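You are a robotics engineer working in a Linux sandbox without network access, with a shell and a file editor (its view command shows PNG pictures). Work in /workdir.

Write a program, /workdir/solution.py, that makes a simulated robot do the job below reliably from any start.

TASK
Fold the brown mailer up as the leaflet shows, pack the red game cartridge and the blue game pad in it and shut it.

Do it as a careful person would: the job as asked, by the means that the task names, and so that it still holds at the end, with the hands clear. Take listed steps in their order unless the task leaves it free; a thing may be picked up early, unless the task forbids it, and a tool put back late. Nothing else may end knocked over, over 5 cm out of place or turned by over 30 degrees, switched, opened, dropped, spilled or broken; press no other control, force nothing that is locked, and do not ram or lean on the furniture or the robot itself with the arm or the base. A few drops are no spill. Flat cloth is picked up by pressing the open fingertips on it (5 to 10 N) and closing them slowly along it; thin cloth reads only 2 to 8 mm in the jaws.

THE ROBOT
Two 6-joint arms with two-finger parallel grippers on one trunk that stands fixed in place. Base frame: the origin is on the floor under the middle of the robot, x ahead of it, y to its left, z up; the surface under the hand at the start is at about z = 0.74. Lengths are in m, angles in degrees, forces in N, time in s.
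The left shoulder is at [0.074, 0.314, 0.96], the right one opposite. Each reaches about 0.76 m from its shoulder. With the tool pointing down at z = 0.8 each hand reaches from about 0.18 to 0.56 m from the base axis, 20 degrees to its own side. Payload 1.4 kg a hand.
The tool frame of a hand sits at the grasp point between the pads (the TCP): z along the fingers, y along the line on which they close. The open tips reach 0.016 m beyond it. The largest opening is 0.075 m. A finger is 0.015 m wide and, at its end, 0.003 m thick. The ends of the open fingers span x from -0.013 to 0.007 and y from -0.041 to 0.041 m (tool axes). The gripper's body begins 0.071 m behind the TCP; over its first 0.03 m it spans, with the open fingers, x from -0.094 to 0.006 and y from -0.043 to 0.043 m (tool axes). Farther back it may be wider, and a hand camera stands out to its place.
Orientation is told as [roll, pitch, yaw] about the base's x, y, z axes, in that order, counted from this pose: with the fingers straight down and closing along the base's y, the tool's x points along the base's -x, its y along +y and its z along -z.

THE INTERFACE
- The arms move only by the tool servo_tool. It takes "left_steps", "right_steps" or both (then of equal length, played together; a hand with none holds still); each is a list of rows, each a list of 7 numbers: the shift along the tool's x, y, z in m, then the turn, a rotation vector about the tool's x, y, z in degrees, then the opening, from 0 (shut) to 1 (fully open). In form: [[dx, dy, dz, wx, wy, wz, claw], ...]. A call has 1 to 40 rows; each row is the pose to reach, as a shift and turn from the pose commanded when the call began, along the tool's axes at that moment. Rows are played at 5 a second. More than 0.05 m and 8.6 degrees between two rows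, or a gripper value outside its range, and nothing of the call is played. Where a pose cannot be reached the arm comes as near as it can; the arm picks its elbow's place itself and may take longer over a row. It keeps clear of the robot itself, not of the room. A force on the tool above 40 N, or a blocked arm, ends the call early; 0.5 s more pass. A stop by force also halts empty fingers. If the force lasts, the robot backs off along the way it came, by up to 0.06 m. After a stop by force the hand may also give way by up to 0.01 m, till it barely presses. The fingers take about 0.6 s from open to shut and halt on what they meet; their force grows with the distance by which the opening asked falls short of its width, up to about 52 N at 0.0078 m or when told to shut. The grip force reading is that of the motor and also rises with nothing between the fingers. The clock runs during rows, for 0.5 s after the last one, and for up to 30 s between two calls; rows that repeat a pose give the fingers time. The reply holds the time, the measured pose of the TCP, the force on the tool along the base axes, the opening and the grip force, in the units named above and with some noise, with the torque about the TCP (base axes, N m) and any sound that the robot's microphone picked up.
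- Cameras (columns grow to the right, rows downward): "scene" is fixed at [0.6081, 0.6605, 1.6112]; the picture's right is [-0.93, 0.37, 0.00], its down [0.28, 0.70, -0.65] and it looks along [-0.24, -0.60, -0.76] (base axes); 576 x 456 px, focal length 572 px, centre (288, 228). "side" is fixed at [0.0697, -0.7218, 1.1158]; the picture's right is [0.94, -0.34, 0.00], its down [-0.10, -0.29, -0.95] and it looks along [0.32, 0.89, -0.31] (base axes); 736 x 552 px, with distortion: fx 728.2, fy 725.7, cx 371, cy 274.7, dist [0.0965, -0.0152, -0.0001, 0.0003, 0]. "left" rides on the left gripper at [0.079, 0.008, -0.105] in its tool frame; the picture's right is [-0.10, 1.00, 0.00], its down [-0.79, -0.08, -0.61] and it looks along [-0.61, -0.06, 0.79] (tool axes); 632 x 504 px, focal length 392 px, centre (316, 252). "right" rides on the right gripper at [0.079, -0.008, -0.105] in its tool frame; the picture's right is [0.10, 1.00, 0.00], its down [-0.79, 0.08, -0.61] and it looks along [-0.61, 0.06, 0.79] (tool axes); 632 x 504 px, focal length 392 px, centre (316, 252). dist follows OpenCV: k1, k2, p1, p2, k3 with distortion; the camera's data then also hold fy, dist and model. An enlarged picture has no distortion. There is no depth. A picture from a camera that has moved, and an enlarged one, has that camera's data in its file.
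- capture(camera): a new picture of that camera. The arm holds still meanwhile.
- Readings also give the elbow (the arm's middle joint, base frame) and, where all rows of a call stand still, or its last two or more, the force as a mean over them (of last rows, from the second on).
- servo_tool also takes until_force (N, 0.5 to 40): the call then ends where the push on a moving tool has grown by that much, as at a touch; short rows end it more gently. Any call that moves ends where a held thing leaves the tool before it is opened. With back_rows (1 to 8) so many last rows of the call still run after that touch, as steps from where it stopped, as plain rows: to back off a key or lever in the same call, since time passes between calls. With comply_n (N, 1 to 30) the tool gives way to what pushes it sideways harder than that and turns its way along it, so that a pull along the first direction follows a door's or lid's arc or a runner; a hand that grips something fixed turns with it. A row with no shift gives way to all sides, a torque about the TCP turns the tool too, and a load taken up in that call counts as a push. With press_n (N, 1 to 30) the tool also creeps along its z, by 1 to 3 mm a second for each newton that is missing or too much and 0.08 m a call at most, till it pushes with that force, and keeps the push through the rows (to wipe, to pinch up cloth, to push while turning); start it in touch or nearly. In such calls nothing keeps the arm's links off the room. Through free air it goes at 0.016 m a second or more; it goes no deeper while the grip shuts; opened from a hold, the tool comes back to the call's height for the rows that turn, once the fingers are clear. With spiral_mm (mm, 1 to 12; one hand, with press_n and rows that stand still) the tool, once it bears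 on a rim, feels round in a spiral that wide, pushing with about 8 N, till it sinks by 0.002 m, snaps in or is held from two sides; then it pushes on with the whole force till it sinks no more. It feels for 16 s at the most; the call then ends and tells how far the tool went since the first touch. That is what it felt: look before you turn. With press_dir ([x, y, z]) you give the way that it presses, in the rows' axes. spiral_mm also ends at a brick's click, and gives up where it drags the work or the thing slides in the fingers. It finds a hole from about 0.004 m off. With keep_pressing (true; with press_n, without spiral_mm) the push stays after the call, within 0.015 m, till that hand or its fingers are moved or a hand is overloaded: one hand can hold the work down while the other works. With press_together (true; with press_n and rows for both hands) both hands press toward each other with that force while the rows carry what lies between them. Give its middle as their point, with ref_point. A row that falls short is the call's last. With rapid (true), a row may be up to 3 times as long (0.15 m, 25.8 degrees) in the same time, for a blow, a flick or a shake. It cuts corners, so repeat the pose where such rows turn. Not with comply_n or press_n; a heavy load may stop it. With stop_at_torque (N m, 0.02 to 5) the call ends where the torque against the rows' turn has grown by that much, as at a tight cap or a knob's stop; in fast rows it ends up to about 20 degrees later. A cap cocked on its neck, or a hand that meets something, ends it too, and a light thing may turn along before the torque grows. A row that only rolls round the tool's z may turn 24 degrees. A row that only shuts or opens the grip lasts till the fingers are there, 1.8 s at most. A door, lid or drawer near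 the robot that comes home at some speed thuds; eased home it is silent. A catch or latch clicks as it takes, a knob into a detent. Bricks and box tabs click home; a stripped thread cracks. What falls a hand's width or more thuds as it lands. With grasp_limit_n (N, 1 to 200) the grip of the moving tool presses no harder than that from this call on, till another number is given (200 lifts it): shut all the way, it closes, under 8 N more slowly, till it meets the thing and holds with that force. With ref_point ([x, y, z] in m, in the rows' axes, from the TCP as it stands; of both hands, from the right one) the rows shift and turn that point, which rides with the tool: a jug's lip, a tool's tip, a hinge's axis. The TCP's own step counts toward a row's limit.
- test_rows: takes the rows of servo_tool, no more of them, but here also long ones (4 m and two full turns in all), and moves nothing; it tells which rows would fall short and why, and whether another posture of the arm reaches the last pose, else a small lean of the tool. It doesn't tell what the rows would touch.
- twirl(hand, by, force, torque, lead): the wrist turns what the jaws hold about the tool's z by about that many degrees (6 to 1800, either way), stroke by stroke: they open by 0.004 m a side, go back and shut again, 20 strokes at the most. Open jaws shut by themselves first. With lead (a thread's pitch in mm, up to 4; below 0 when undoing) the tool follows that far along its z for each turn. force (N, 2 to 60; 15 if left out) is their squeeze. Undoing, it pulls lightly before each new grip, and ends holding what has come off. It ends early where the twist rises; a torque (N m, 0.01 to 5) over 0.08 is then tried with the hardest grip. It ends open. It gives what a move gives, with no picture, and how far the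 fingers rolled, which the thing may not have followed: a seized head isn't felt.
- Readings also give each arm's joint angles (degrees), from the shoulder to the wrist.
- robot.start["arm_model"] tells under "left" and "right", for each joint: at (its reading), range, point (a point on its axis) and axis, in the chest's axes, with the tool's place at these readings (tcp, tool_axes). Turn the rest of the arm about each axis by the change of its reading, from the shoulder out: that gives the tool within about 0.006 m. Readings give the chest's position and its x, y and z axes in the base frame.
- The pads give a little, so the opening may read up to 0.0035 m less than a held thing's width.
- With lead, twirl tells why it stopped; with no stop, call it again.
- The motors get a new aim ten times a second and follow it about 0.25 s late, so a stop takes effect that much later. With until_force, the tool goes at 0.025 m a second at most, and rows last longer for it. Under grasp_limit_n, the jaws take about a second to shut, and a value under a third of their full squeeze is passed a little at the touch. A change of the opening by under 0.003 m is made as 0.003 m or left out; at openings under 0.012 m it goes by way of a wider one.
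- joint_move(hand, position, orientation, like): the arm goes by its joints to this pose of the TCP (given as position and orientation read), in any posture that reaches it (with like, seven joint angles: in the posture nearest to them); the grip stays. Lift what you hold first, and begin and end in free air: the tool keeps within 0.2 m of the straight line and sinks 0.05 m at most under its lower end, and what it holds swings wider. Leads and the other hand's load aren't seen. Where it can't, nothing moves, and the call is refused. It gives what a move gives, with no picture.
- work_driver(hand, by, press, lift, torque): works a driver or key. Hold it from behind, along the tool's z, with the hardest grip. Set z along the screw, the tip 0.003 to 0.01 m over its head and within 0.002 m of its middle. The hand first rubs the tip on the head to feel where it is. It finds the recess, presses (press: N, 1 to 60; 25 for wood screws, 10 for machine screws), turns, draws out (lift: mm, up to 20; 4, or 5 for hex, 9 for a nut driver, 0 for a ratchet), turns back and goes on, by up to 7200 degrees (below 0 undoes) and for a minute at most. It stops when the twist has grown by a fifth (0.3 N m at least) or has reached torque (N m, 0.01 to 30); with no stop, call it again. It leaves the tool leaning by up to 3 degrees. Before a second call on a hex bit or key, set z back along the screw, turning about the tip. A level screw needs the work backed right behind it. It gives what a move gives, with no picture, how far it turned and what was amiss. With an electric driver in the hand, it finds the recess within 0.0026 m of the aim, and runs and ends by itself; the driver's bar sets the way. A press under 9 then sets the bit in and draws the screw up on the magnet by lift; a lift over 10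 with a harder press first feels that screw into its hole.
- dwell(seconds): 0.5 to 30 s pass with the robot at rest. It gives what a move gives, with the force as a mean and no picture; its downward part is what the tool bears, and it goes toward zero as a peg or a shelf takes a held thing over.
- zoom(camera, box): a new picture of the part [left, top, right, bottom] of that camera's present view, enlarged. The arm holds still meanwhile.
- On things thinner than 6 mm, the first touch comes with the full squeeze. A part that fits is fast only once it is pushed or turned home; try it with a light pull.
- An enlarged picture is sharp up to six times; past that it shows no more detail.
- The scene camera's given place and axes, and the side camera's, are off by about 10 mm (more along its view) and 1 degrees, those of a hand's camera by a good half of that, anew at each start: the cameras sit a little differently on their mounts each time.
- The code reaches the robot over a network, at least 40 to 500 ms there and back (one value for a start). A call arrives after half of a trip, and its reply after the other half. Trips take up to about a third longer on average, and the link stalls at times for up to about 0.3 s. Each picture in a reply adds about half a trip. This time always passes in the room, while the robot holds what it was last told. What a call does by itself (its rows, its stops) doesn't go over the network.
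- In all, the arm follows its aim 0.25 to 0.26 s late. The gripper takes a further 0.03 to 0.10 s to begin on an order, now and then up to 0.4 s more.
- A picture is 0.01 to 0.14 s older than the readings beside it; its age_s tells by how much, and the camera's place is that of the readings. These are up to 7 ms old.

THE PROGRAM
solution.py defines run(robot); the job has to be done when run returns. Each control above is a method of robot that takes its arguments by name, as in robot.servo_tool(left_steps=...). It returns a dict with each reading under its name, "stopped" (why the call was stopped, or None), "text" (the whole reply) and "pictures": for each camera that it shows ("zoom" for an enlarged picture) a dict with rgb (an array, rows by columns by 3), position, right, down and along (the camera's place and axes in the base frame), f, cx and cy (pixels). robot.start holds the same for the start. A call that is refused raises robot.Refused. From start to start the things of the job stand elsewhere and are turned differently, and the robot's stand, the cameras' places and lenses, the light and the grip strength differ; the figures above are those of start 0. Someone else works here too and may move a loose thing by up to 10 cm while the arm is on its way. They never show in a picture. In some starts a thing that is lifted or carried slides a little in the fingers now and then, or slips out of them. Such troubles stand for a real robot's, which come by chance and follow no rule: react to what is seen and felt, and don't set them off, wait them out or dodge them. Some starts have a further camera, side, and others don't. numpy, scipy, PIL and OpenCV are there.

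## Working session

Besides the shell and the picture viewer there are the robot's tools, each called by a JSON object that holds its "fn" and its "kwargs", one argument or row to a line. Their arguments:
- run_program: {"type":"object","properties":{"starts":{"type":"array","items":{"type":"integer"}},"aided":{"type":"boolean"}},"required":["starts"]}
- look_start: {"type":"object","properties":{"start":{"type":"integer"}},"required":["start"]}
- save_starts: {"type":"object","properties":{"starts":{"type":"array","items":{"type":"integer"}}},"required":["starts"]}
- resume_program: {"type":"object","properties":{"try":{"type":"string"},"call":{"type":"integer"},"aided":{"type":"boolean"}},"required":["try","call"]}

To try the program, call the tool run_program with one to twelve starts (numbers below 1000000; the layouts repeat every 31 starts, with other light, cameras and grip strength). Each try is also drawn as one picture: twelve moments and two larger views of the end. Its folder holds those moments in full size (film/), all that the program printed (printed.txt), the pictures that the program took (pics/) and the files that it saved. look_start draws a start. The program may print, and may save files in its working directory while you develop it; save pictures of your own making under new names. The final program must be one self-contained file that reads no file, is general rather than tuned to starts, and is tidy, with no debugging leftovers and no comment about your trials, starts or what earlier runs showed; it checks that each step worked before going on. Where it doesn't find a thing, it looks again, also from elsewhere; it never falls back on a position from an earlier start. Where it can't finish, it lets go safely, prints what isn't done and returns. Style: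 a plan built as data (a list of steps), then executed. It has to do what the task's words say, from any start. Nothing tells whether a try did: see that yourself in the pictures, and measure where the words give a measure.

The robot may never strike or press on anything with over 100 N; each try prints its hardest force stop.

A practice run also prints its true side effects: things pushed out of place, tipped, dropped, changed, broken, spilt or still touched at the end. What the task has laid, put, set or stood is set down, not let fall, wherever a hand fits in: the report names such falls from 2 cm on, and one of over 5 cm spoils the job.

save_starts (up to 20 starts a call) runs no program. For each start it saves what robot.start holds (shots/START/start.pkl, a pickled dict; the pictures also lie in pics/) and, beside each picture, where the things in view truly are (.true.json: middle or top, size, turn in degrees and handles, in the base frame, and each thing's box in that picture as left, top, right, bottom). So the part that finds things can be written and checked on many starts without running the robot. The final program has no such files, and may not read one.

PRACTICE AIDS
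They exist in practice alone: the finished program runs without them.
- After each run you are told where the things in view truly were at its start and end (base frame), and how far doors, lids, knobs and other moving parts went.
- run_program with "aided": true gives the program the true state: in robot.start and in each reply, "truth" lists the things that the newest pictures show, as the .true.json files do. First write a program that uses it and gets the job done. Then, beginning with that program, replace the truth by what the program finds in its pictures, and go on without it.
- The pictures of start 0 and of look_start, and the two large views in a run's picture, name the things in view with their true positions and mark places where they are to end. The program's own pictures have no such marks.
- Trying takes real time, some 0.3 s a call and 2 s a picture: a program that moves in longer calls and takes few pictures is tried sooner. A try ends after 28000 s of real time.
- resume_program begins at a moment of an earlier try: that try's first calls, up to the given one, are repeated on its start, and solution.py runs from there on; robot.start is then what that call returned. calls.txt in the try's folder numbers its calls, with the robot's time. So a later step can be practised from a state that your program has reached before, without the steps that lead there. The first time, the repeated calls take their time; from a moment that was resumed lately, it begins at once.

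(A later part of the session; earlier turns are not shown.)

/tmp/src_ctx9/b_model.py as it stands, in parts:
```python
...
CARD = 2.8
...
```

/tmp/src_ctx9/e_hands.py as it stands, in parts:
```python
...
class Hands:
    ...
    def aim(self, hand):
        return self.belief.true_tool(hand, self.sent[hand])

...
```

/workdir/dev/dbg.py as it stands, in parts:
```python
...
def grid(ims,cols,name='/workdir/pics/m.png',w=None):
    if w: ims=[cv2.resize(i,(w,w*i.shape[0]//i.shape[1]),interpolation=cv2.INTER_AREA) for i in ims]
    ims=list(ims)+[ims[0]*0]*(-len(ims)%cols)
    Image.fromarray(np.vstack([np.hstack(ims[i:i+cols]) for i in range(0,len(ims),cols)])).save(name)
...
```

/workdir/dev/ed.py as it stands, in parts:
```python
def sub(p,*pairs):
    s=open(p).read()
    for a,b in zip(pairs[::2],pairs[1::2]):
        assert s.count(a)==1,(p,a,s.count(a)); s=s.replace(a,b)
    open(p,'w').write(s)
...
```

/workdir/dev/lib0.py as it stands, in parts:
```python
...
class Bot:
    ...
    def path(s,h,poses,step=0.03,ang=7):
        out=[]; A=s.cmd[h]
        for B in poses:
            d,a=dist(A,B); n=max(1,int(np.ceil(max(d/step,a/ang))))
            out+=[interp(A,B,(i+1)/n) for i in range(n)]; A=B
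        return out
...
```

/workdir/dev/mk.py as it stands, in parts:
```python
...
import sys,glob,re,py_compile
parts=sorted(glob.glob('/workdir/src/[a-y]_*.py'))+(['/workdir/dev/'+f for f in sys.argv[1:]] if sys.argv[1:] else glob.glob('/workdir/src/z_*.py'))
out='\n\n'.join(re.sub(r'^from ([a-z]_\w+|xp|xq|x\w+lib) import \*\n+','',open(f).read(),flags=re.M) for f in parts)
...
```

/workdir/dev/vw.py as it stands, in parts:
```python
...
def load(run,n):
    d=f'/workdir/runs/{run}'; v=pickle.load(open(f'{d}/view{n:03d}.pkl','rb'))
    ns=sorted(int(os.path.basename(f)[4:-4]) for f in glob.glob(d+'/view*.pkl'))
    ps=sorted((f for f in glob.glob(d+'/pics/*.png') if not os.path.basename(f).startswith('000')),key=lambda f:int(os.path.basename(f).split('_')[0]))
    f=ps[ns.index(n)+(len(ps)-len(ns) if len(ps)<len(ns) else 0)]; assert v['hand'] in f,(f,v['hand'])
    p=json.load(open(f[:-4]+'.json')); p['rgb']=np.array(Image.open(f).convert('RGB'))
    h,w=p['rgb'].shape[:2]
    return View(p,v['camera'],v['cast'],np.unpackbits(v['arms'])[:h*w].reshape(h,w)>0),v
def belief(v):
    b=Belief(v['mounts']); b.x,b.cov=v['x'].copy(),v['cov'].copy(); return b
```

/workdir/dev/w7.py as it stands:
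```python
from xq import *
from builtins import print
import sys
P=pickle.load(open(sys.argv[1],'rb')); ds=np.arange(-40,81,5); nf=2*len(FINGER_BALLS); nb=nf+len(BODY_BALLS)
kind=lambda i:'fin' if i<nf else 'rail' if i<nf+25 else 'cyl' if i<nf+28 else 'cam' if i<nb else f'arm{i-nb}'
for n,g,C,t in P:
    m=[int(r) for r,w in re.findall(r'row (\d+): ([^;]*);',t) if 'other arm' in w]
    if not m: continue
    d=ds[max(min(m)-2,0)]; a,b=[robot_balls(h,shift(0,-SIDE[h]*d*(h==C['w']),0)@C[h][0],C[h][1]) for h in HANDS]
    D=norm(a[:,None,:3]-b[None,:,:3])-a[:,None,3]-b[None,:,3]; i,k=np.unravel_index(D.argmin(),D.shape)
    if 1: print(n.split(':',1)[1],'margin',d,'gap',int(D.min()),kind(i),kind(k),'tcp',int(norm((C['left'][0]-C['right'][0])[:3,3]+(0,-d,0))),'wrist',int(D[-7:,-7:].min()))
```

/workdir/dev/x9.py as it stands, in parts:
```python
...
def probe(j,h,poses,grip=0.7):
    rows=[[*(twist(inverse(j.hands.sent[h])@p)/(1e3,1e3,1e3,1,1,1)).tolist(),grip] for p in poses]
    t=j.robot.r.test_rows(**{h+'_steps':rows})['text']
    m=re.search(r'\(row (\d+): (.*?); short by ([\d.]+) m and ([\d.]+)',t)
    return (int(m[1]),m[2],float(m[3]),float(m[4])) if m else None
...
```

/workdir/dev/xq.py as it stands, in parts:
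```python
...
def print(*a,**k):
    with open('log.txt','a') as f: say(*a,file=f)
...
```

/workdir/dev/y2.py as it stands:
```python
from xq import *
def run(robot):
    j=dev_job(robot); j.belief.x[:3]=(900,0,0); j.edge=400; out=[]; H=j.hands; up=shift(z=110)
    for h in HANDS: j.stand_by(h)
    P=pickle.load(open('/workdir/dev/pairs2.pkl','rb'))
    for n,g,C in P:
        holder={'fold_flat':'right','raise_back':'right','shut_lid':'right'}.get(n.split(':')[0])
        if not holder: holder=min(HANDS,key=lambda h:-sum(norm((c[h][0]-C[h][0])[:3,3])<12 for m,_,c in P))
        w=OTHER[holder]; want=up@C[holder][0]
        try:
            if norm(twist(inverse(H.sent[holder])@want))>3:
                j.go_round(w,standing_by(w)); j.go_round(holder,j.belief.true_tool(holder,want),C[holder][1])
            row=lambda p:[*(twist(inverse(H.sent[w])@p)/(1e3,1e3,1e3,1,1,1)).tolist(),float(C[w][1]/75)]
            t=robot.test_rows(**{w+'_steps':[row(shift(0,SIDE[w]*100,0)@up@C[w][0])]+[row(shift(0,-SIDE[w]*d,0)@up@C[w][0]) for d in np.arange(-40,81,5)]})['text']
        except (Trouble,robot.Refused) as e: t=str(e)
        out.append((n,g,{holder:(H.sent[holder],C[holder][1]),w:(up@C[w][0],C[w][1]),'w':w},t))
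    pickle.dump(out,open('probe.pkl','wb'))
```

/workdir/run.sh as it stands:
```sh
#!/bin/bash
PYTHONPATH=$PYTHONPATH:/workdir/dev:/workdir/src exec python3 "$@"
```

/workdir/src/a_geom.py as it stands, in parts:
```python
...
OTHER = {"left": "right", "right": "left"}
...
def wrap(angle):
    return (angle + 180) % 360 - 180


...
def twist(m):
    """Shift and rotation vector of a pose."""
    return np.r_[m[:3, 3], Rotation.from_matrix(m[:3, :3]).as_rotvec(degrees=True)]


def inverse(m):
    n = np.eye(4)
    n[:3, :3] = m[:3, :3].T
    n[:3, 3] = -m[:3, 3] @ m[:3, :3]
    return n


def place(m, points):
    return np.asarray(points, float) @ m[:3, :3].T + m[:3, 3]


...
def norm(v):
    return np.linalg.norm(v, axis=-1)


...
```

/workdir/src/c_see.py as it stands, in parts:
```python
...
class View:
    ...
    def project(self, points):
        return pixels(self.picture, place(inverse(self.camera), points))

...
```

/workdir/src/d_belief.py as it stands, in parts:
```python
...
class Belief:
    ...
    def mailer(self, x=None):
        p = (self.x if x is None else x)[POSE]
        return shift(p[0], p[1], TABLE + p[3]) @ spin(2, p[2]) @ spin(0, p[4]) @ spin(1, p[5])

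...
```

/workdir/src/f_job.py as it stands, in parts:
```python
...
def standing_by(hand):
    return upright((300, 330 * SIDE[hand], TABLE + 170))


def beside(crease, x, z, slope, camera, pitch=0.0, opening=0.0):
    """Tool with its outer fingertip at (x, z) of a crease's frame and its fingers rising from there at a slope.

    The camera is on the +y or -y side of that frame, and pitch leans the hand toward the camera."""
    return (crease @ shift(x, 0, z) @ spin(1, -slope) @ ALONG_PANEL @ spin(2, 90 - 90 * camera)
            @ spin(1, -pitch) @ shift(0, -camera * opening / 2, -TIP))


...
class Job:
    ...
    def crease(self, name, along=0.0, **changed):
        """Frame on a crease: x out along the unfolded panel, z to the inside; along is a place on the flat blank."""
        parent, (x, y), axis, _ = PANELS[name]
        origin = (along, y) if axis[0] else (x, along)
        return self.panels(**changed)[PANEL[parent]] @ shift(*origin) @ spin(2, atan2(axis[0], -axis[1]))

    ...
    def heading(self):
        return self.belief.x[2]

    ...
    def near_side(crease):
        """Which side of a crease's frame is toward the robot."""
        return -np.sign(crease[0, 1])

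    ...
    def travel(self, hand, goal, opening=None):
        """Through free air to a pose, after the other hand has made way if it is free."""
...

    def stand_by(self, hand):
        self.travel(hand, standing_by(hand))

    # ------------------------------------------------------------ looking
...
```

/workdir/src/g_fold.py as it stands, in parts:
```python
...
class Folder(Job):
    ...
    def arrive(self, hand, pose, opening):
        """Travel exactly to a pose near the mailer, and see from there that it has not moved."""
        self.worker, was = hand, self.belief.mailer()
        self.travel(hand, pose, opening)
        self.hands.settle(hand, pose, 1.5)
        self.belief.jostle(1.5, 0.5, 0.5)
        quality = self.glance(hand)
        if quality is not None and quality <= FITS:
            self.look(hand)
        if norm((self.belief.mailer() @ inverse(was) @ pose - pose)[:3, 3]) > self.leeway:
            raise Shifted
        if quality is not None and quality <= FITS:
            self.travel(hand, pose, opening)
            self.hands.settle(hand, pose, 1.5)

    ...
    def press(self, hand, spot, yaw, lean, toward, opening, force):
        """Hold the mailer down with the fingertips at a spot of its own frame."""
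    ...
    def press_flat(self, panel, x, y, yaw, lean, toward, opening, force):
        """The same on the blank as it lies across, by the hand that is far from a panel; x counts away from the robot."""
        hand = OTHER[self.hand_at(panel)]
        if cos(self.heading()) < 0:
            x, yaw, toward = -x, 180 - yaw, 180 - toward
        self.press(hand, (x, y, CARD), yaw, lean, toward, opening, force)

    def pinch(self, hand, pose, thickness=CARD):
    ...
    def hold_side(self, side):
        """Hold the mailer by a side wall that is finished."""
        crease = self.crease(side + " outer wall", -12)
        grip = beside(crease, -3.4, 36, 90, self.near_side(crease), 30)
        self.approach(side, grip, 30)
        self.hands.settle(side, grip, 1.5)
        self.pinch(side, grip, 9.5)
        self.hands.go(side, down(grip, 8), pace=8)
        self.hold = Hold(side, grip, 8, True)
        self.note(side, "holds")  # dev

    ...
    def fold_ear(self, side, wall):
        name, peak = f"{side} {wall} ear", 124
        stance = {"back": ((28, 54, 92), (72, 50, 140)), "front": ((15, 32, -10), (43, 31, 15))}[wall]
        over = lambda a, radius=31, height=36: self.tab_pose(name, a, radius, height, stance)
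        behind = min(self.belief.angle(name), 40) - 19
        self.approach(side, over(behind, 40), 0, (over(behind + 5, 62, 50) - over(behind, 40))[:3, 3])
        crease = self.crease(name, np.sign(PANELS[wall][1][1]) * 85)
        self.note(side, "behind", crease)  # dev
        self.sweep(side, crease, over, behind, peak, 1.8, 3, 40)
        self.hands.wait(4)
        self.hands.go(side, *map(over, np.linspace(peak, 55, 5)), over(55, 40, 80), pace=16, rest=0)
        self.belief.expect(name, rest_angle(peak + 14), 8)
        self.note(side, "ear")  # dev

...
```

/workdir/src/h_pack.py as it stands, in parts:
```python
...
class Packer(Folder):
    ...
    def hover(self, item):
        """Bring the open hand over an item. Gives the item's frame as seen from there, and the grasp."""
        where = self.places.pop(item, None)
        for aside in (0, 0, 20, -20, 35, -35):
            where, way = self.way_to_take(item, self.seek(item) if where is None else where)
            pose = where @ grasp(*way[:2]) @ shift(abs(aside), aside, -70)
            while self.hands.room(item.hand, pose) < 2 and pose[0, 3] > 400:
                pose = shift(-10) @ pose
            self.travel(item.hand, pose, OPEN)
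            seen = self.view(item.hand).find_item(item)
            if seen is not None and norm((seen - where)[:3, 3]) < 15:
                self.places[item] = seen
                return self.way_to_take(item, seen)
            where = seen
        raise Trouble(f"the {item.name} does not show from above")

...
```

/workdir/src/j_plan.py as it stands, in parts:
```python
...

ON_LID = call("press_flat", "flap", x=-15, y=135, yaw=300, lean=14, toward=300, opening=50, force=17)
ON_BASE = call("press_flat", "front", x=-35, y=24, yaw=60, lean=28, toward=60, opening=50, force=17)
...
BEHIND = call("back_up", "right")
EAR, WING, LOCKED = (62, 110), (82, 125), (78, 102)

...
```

```bash
cd /workdir && ./run.sh dev/w7.py runs/052_start2/probe.pkl | sed 's/ gap.*wrist/ w/'; python3 -c "
import pickle
print([(n.split(':')[1],t[:25]) for n,g,C,t in pickle.load(open('runs/052_start2/probe.pkl','rb')) if 'other arm' not in t])"
```

```text
300,24,300 146 margin 15 w 77
300,24,300 149 margin 20 w 76
300,24,275 146 margin 25 w 94
300,24,275 149 margin 35 w 89
320,24,290 146 margin 5 w 85
320,24,290 149 margin 15 w 79
330,22,280 146 margin 0 w 85
330,22,280 149 margin 5 w 84
45,-12 355 margin 50 w 15
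45,-12 364 margin 55 w 13
45,-12 389 margin 45 w 25
55,0 355 margin 75 w 11
55,0 364 margin 75 w 11
55,0 389 margin 75 w 15
18,-28 355 margin 15 w 28
18,-28 364 margin 15 w 28
18,-28 389 margin 40 w 21
8,-34 355 margin 30 w 18
8,-34 364 margin 35 w 12
8,-34 389 margin 50 w 25
[('285,24,285 146', 'the right hand cannot rea'), ('285,24,285 149', 'the right hand cannot rea')]
```

```bash
cd /workdir && cat > /tmp/e.py <<'EOF'
import sys; sys.path[:0]=['/workdir/dev']
from ed import *
S='/workdir/src/'
sub(S+'j_plan.py','y=135, yaw=300, lean=14, toward=300','y=135, yaw=300, lean=24, toward=296','EAR, WING, LOCKED = (62, 110)','EAR, WING, LOCKED = (70, 110)')
sub(S+'g_fold.py','''            x, yaw, toward = -x, 180 - yaw, 180 - toward
        self.press(hand, (x, y, CARD), yaw, lean, toward, opening, force)''','''            x, yaw, toward = -x, 180 - yaw, 180 - toward
        askew = wrap(2 * self.heading()) / 2
        self.press(hand, (x, y, CARD), yaw - askew, lean, toward - askew, opening, force)''',
'''self.crease(side + " outer wall", -12)
        grip = beside(crease, -3.4, 36, 90, self.near_side(crease), 30)''','''self.crease(side + " outer wall", -4)
        grip = beside(crease, -3.4, 36, 90, self.near_side(crease), 46)''',
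'name, peak = f"{side} {wall} ear", 124','name, peak = f"{side} {wall} ear", 131',
'''        self.worker, was = hand, self.belief.mailer()
        self.travel(hand, pose, opening)''','''        self.worker, was = hand, self.belief.mailer()
        if not self.hold:
            self.stand_by(OTHER[hand])
        self.travel(hand, pose, opening)''')
sub(S+'f_job.py','''    def stand_by(self, hand):
        self.travel(hand, standing_by(hand))''','''    def stand_by(self, hand):
        if norm(twist(inverse(self.hands.aim(hand)) @ standing_by(hand))) > 25:
            self.travel(hand, standing_by(hand))''')
sub(S+'h_pack.py','''        where = self.places.pop(item, None)
''','''        where = self.places.pop(item, None)
        self.stand_by(OTHER[item.hand])
''')
EOF
python3 /tmp/e.py && ./run.sh dev/w5.py | cut -c1-200
cat > dev/w10.py <<'EOF'
from vw import *
ims=[]
for run,ns in (('049_start7',(282,)),('049_start0',(304,307)),('049_start13',(278,))):
    for n in ns:
        V,v=load(run,n); b=belief(v); c=V.project(place(b.mailer(),(78,0,35))).astype(int).clip(130,(500,370))
        ims.append(cv2.resize(V.picture['rgb'][c[1]-110:c[1]+110,c[0]-125:c[0]+125],(375,330),interpolation=cv2.INTER_CUBIC))
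grid(ims,4)
EOF
./run.sh dev/w10.py
```

```text
(369, 12, -4) 4:(36,103,fold_flat,-12,-1) 5:(21,105,fold_flat,-1,-8) 7:(37,92,raise_back,-27,5)
(397, -2, 187) 4:(33,93,fold_flat,-1,-8) 5:(22,107,fold_flat,-12,-1) 7:(35,91,raise_back,5,-23)
(363, 13, 179) 4:(38,108,fold_flat,-1,-8) 5:(23,105,fold_flat,-12,-1) 7:(38,93,raise_back,5,-23)
(374, 4, -2) 4:(37,104,fold_flat,-12,-1) 5:(22,103,fold_flat,-1,-8) 7:(38,93,raise_back,-27,5)
(359, -5, 0) 4:(38,109,fold_flat,-12,-1) 5:(22,106,fold_flat,-1,-8) 7:(38,93,raise_back,-27,5)
(368, 17, 179) 4:(38,107,fold_flat,-1,-8) 5:(24,103,fold_flat,-12,-1) 7:(38,93,raise_back,5,-23)
(390, -2, -87) 15:(34,128,go_round,-1,6) 16:(19,106,let_go,-1,6)
(379, -3, -86) 13:(21,47,go_round,-28,6) 14:(30,36,go_round,-28,6) 15:(40,133,go_round,-1,6) 16:(25,111,let_go,-1,6)
(381, 12, -84) 13:(21,47,go_round,-28,6) 14:(31,37,go_round,-28,6) 19:(43,87,let_go,-32,-8)
(375, 8, -90) 15:(24,54,go_round,-1,5) 16:(0,39,let_go,-1,6) 18:(34,119,go_round,5,-1) 19:(35,118,let_go,5,-1)
```

View /workdir/pics/m.png

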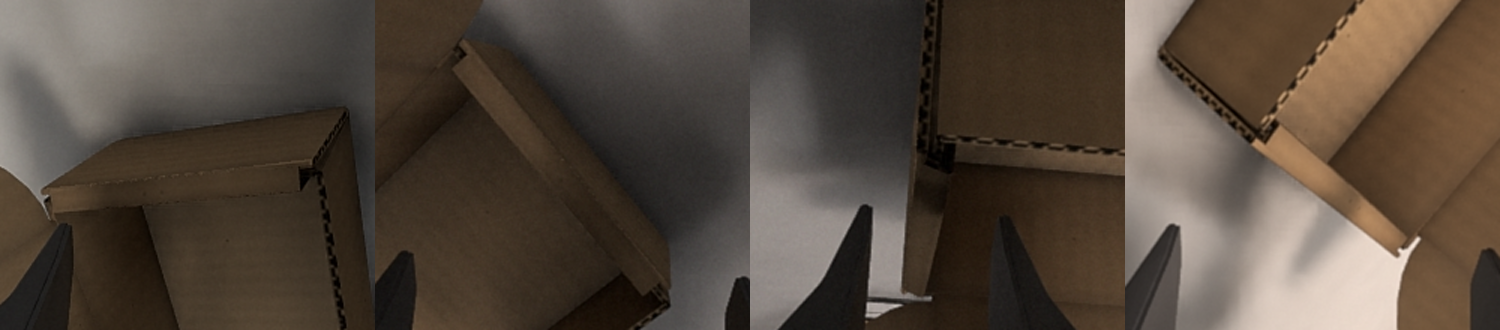

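```bash
cd /workdir; ls; wc src/*
```

```text
__pycache__
dev
pics
run.sh
runs
shots
solution.py
src
start0
   129    534   3707 src/a_geom.py
   112    824   5511 src/b_model.py
   247   1846  14198 src/c_see.py
   198   1328  10830 src/d_belief.py
   230   1440  11054 src/e_hands.py
   286   1662  14508 src/f_job.py
   396   2653  22344 src/g_fold.py
   128    860   7309 src/h_pack.py
    90    603   5038 src/i_shut.py
   105    521   5353 src/j_plan.py
    16     57    505 src/z_run.py
  1937  12328 100357 total
```

```bash
cd /workdir; cat src/a_geom.py src/b_model.py
```

```text
import re
from collections import namedtuple
from itertools import permutations
from operator import methodcaller as call

import cv2
import numpy as np
from scipy.optimize import least_squares
from scipy.sparse.csgraph import dijkstra
from scipy.spatial.transform import Rotation

# ---------------------------------------------------------------- geometry (mm, degrees)

TABLE = 740.0
HANDS = ("left", "right")
OTHER = {"left": "right", "right": "left"}
SIDE = {"left": 1, "right": -1}


def shift(x=0.0, y=0.0, z=0.0):
    m = np.eye(4)
    m[:3, 3] = x, y, z
    return m


def spin(axis, angle):
    """Turn about the x, y or z axis (0, 1, 2)."""
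    m = np.eye(4)
    i, j = (axis + 1) % 3, (axis + 2) % 3
    m[i, i] = m[j, j] = cos(angle)
    m[j, i] = sin(angle)
    m[i, j] = -m[j, i]
    return m


def sin(angle):
    return np.sin(np.radians(angle))


def cos(angle):
    return np.cos(np.radians(angle))


def atan2(y, x):
    return np.degrees(np.arctan2(y, x))


def wrap(angle):
    return (angle + 180) % 360 - 180


def motion(v):
    """Pose from a shift and a rotation vector."""
    m = shift(*v[:3])
    m[:3, :3] = cv2.Rodrigues(np.radians(np.asarray(v[3:6], float)))[0]
    return m


def twist(m):
    """Shift and rotation vector of a pose."""
    return np.r_[m[:3, 3], Rotation.from_matrix(m[:3, :3]).as_rotvec(degrees=True)]


def inverse(m):
    n = np.eye(4)
    n[:3, :3] = m[:3, :3].T
    n[:3, 3] = -m[:3, 3] @ m[:3, :3]
    return n


def place(m, points):
    return np.asarray(points, float) @ m[:3, :3].T + m[:3, 3]


def between(a, b, part):
    return a @ motion(twist(inverse(a) @ b) * part)


def unit(v):
    return v / (np.linalg.norm(v, axis=-1, keepdims=True) + 1e-12)


def norm(v):
    return np.linalg.norm(v, axis=-1)


# ---------------------------------------------------------------- the arms

LINKS = [((0, 0, 0), 2), ((20, 0, 0), 1), ((0, 0, 264), 1), ((245, 0, 60), 1), ((74, 0, 0), 2), ((0, 0, 0), 0)]
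FLANGE = shift(166.3, 0, -44.1) @ spin(1, 90)
JOINT_LOW = np.array([-148, -88, -88, -88, -88, -118])
JOINT_HIGH = np.array([148, 118, 85, 88, 88, 118])
DOWN = spin(1, 180)


def arm_base(hand):
    return shift(60, 300 * SIDE[hand], 960)


def arm_frames(hand, q):
    """Frames of the six joints and of the tool."""
    frames = [arm_base(hand)]
    for (offset, axis), angle in zip(LINKS, q):
        frames.append(frames[-1] @ shift(*offset) @ spin(axis, angle))
    return frames[1:] + [frames[-1] @ FLANGE]


def joints_for(hand, tool):
    """Joint angles for a tool pose, and the room left to the nearest limit (below 0: out of reach)."""
    wrist = inverse(arm_base(hand)) @ tool @ inverse(FLANGE)
    x, y, z = wrist[:3, 3]
    q1 = atan2(y, x)
    rest = spin(2, -q1) @ wrist
    q5 = atan2(rest[1, 0], np.hypot(rest[0, 0], rest[2, 0]))
    pitch = wrap(atan2(-rest[2, 0], rest[0, 0]) - 90) + 90
    roll = spin(2, -q5) @ spin(1, -pitch) @ rest
    r, h = np.hypot(x, y) - 20 - 74 * cos(pitch), z + 74 * sin(pitch)
    upper, fore, span = 264.0, np.hypot(245, 60), np.hypot(r, h)
    lift, bend = np.degrees(np.arccos(np.clip([(upper ** 2 + span ** 2 - fore ** 2) / (2 * upper * span),
                                               (span ** 2 - upper ** 2 - fore ** 2) / (2 * upper * fore)], -1, 1)))
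    q2, q3 = atan2(r, h) - lift, bend - atan2(245, 60)
    q = np.array([q1, q2, q3, pitch - q2 - q3, q5, atan2(roll[2, 1], roll[1, 1])])
    return q, min((q - JOINT_LOW).min(), (JOINT_HIGH - q).min(), upper + fore - span)


def read_pose(reply, hand):
    m = shift(*np.multiply(reply[hand + "_position"], 1000))
    m[:3, :3] = Rotation.from_euler("xyz", reply[hand + "_orientation"], degrees=True).as_matrix()
    return m @ DOWN
from a_geom import *

# ---------------------------------------------------------------- the mailer
# Mailer frame: origin under the middle of the base, x to the right, y toward the lid, z up.
# A panel is (parent, point on its crease, axis about which it folds in, outline on the flat blank).

CARD = 2.8


def _arc(x, y, radius, start, end):
    return [(x + radius * cos(a), y + radius * sin(a)) for a in np.linspace(start, end, 6)]


def _panels():
    panels = {
        "base": (None, (0, 0), (0, 0), [(-83.3, -49), (83.3, -49), (83.3, 49), (-83.3, 49)]),
        "front": ("base", (0, -49), (-1, 0),
                  [(80, -49), (-80, -49), (-80, -107), *_arc(0, -107, 11, 180, 0), (80, -107)]),
        "back": ("base", (0, 49), (1, 0), [(-80, 49), (80, 49), (80, 107), (-80, 107)]),
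        "lid": ("back", (0, 107), (1, 0), [(-72, 107), (72, 107), (72, 201.4), (-72, 201.4)]),
        "flap": ("lid", (0, 201.4), (1, 0),
                 [(-67.5, 201.4), (67.5, 201.4), *_arc(45.5, 231, 22, 0, 90), *_arc(-45.5, 231, 22, 90, 180)])}
    ear = [(80, 52), (121, 52), (124.5, 56), (124.5, 88.5), (100, 103.5), (80, 105)]
    right_half = {
        "back ear": ("back", 80, ear),
        "front ear": ("front", 80, [(x, -y) for x, y in ear[::-1]]),
        "outer wall": ("base", 83.3, [(83.3, -50), (141.3, -50), (141.3, 50), (83.3, 50)]),
        "wall top": ("outer wall", 141.3, [(141.3, -46), (148, -46), (148, 46), (141.3, 46)]),
        "inner wall": ("wall top", 148, [(148, -46), (202.5, -43), (202.5, -9), (204.6, -9),
                                         (204.6, 9), (202.5, 9), (202.5, 43), (148, 46)]),
        "wing": ("lid", 72, [(72, 109.6), (79.2, 110.4), (90.4, 115.4), (100.5, 123.5), (111.6, 135.6),
                             (120.5, 149.8), (120.5, 177.3), (72, 194.5)])}
    for sign, side in ((1, "right "), (-1, "left ")):
        for name, (parent, crease, outline) in right_half.items():
            panels[side + name] = (parent if parent in panels else side + parent, (sign * crease, 0), (0, -sign),
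                                   [(sign * x, y) for x, y in outline[::sign]])
    return panels


PANELS = _panels()
PANEL = {name: i for i, name in enumerate(PANELS)}
CREASES = list(PANELS)[1:]
SLOTS = [[(s * 74.5, -10.5), (s * 74.5, 10.5), (s * 79, 10.5), (s * 79, -10.5)][::s] for s in (1, -1)]


def panel_frames(angles):
    """For each panel, the pose that takes its place on the flat blank (mid-plane) into the mailer frame."""
    frames = [shift(z=CARD / 2)]
    for (parent, (x, y), axis, _), angle in zip(list(PANELS.values())[1:], angles):
        fold = spin(abs(axis[1]), angle * sum(axis))
        fold[:3, 3] = (x, y, 0) - fold[:3, :3] @ (x, y, 0)
        frames.append(frames[PANEL[parent]] @ fold)
    return np.array(frames)


def carried_by(crease):
    """Numbers of the panels that a crease turns."""
    return [PANEL[crease]] + [i for name, panel in PANELS.items() if panel[0] == crease for i in carried_by(name)]


def _panel_map():
    image = np.full((800, 880), -1, np.int8)
    for name, (*_, outline) in PANELS.items():
        cv2.fillPoly(image, [np.round((np.array(outline) + (220, 120)) * 32).astype(np.int32)], PANEL[name], shift=4)
    return image


PANEL_MAP = _panel_map()


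def panel_at(points):
    """Number of the panel at points of the flat blank, or -1."""
    u = np.clip((points[..., 0] + 220.25) * 2, 0, 879).astype(int)
    v = np.clip((points[..., 1] + 120.25) * 2, 0, 799).astype(int)
    return PANEL_MAP[v, u]


def _rims(spacing=4.0):
    """Points along the panels' edges on both faces: panel, point, outward direction and neighbouring panel."""
    rows = []
    for panel, outline in [(PANEL[name], p[3]) for name, p in PANELS.items()] + [(0, slot) for slot in SLOTS]:
        corners = np.array(outline, float)
        for a, b in zip(corners, np.roll(corners, -1, 0)):
            count = int(round(norm(b - a) / spacing))
            out = unit(b - a)[::-1] * (1, -1)
            for part in (np.arange(count) + 0.5) / max(count, 1):
                point = a + (b - a) * part
                beyond = -1 if outline in SLOTS else panel_at(point + 0.9 * out)
                rows += [(panel, *point, face * CARD / 2, *out, 0, beyond) for face in (1, -1)]
    rows = np.array(rows)
    return rows[:, 0].astype(int), rows[:, 1:4], rows[:, 4:7], rows[:, 7].astype(int)


RIM_PANEL, RIM_POINT, RIM_OUT, RIM_BEYOND = _rims()
CORNERS = [np.array([(x, y, face * CARD / 2) for x, y in panel[3] for face in (1, -1)]) for panel in PANELS.values()]

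# The things to pack. Their tint is a sum of the logarithms of red, green and blue that is high on them alone.
# An item is laid aside up to some way from the middle of the table, and is packed at some level.
Item = namedtuple("Item", "name length width height rounding tint hand farthest level")
CARTRIDGE = Item("red game cartridge", 66, 54, 16, 3, (1, -1.7, 0.7), "left", 490, 0)
PAD = Item("blue game pad", 92, 48, 16, 14, (-1.2, 0, 1.2), "right", 390, 16)


def item_corners(item):
    """Points round an item's foot and top, in its own frame: x along its length, origin under its middle."""
    x, y = item.length / 2 - item.rounding - 1, item.width / 2 - item.rounding - 1
    return np.array([(*point, z) for k, (sx, sy) in enumerate(((1, 1), (-1, 1), (-1, -1), (1, -1)))
                     for point in _arc(sx * x, sy * y, item.rounding, 90 * k, 90 * k + 90) for z in (0, item.height)])


def lying(x, y, yaw):
    return shift(x, y, TABLE) @ spin(2, yaw)
```

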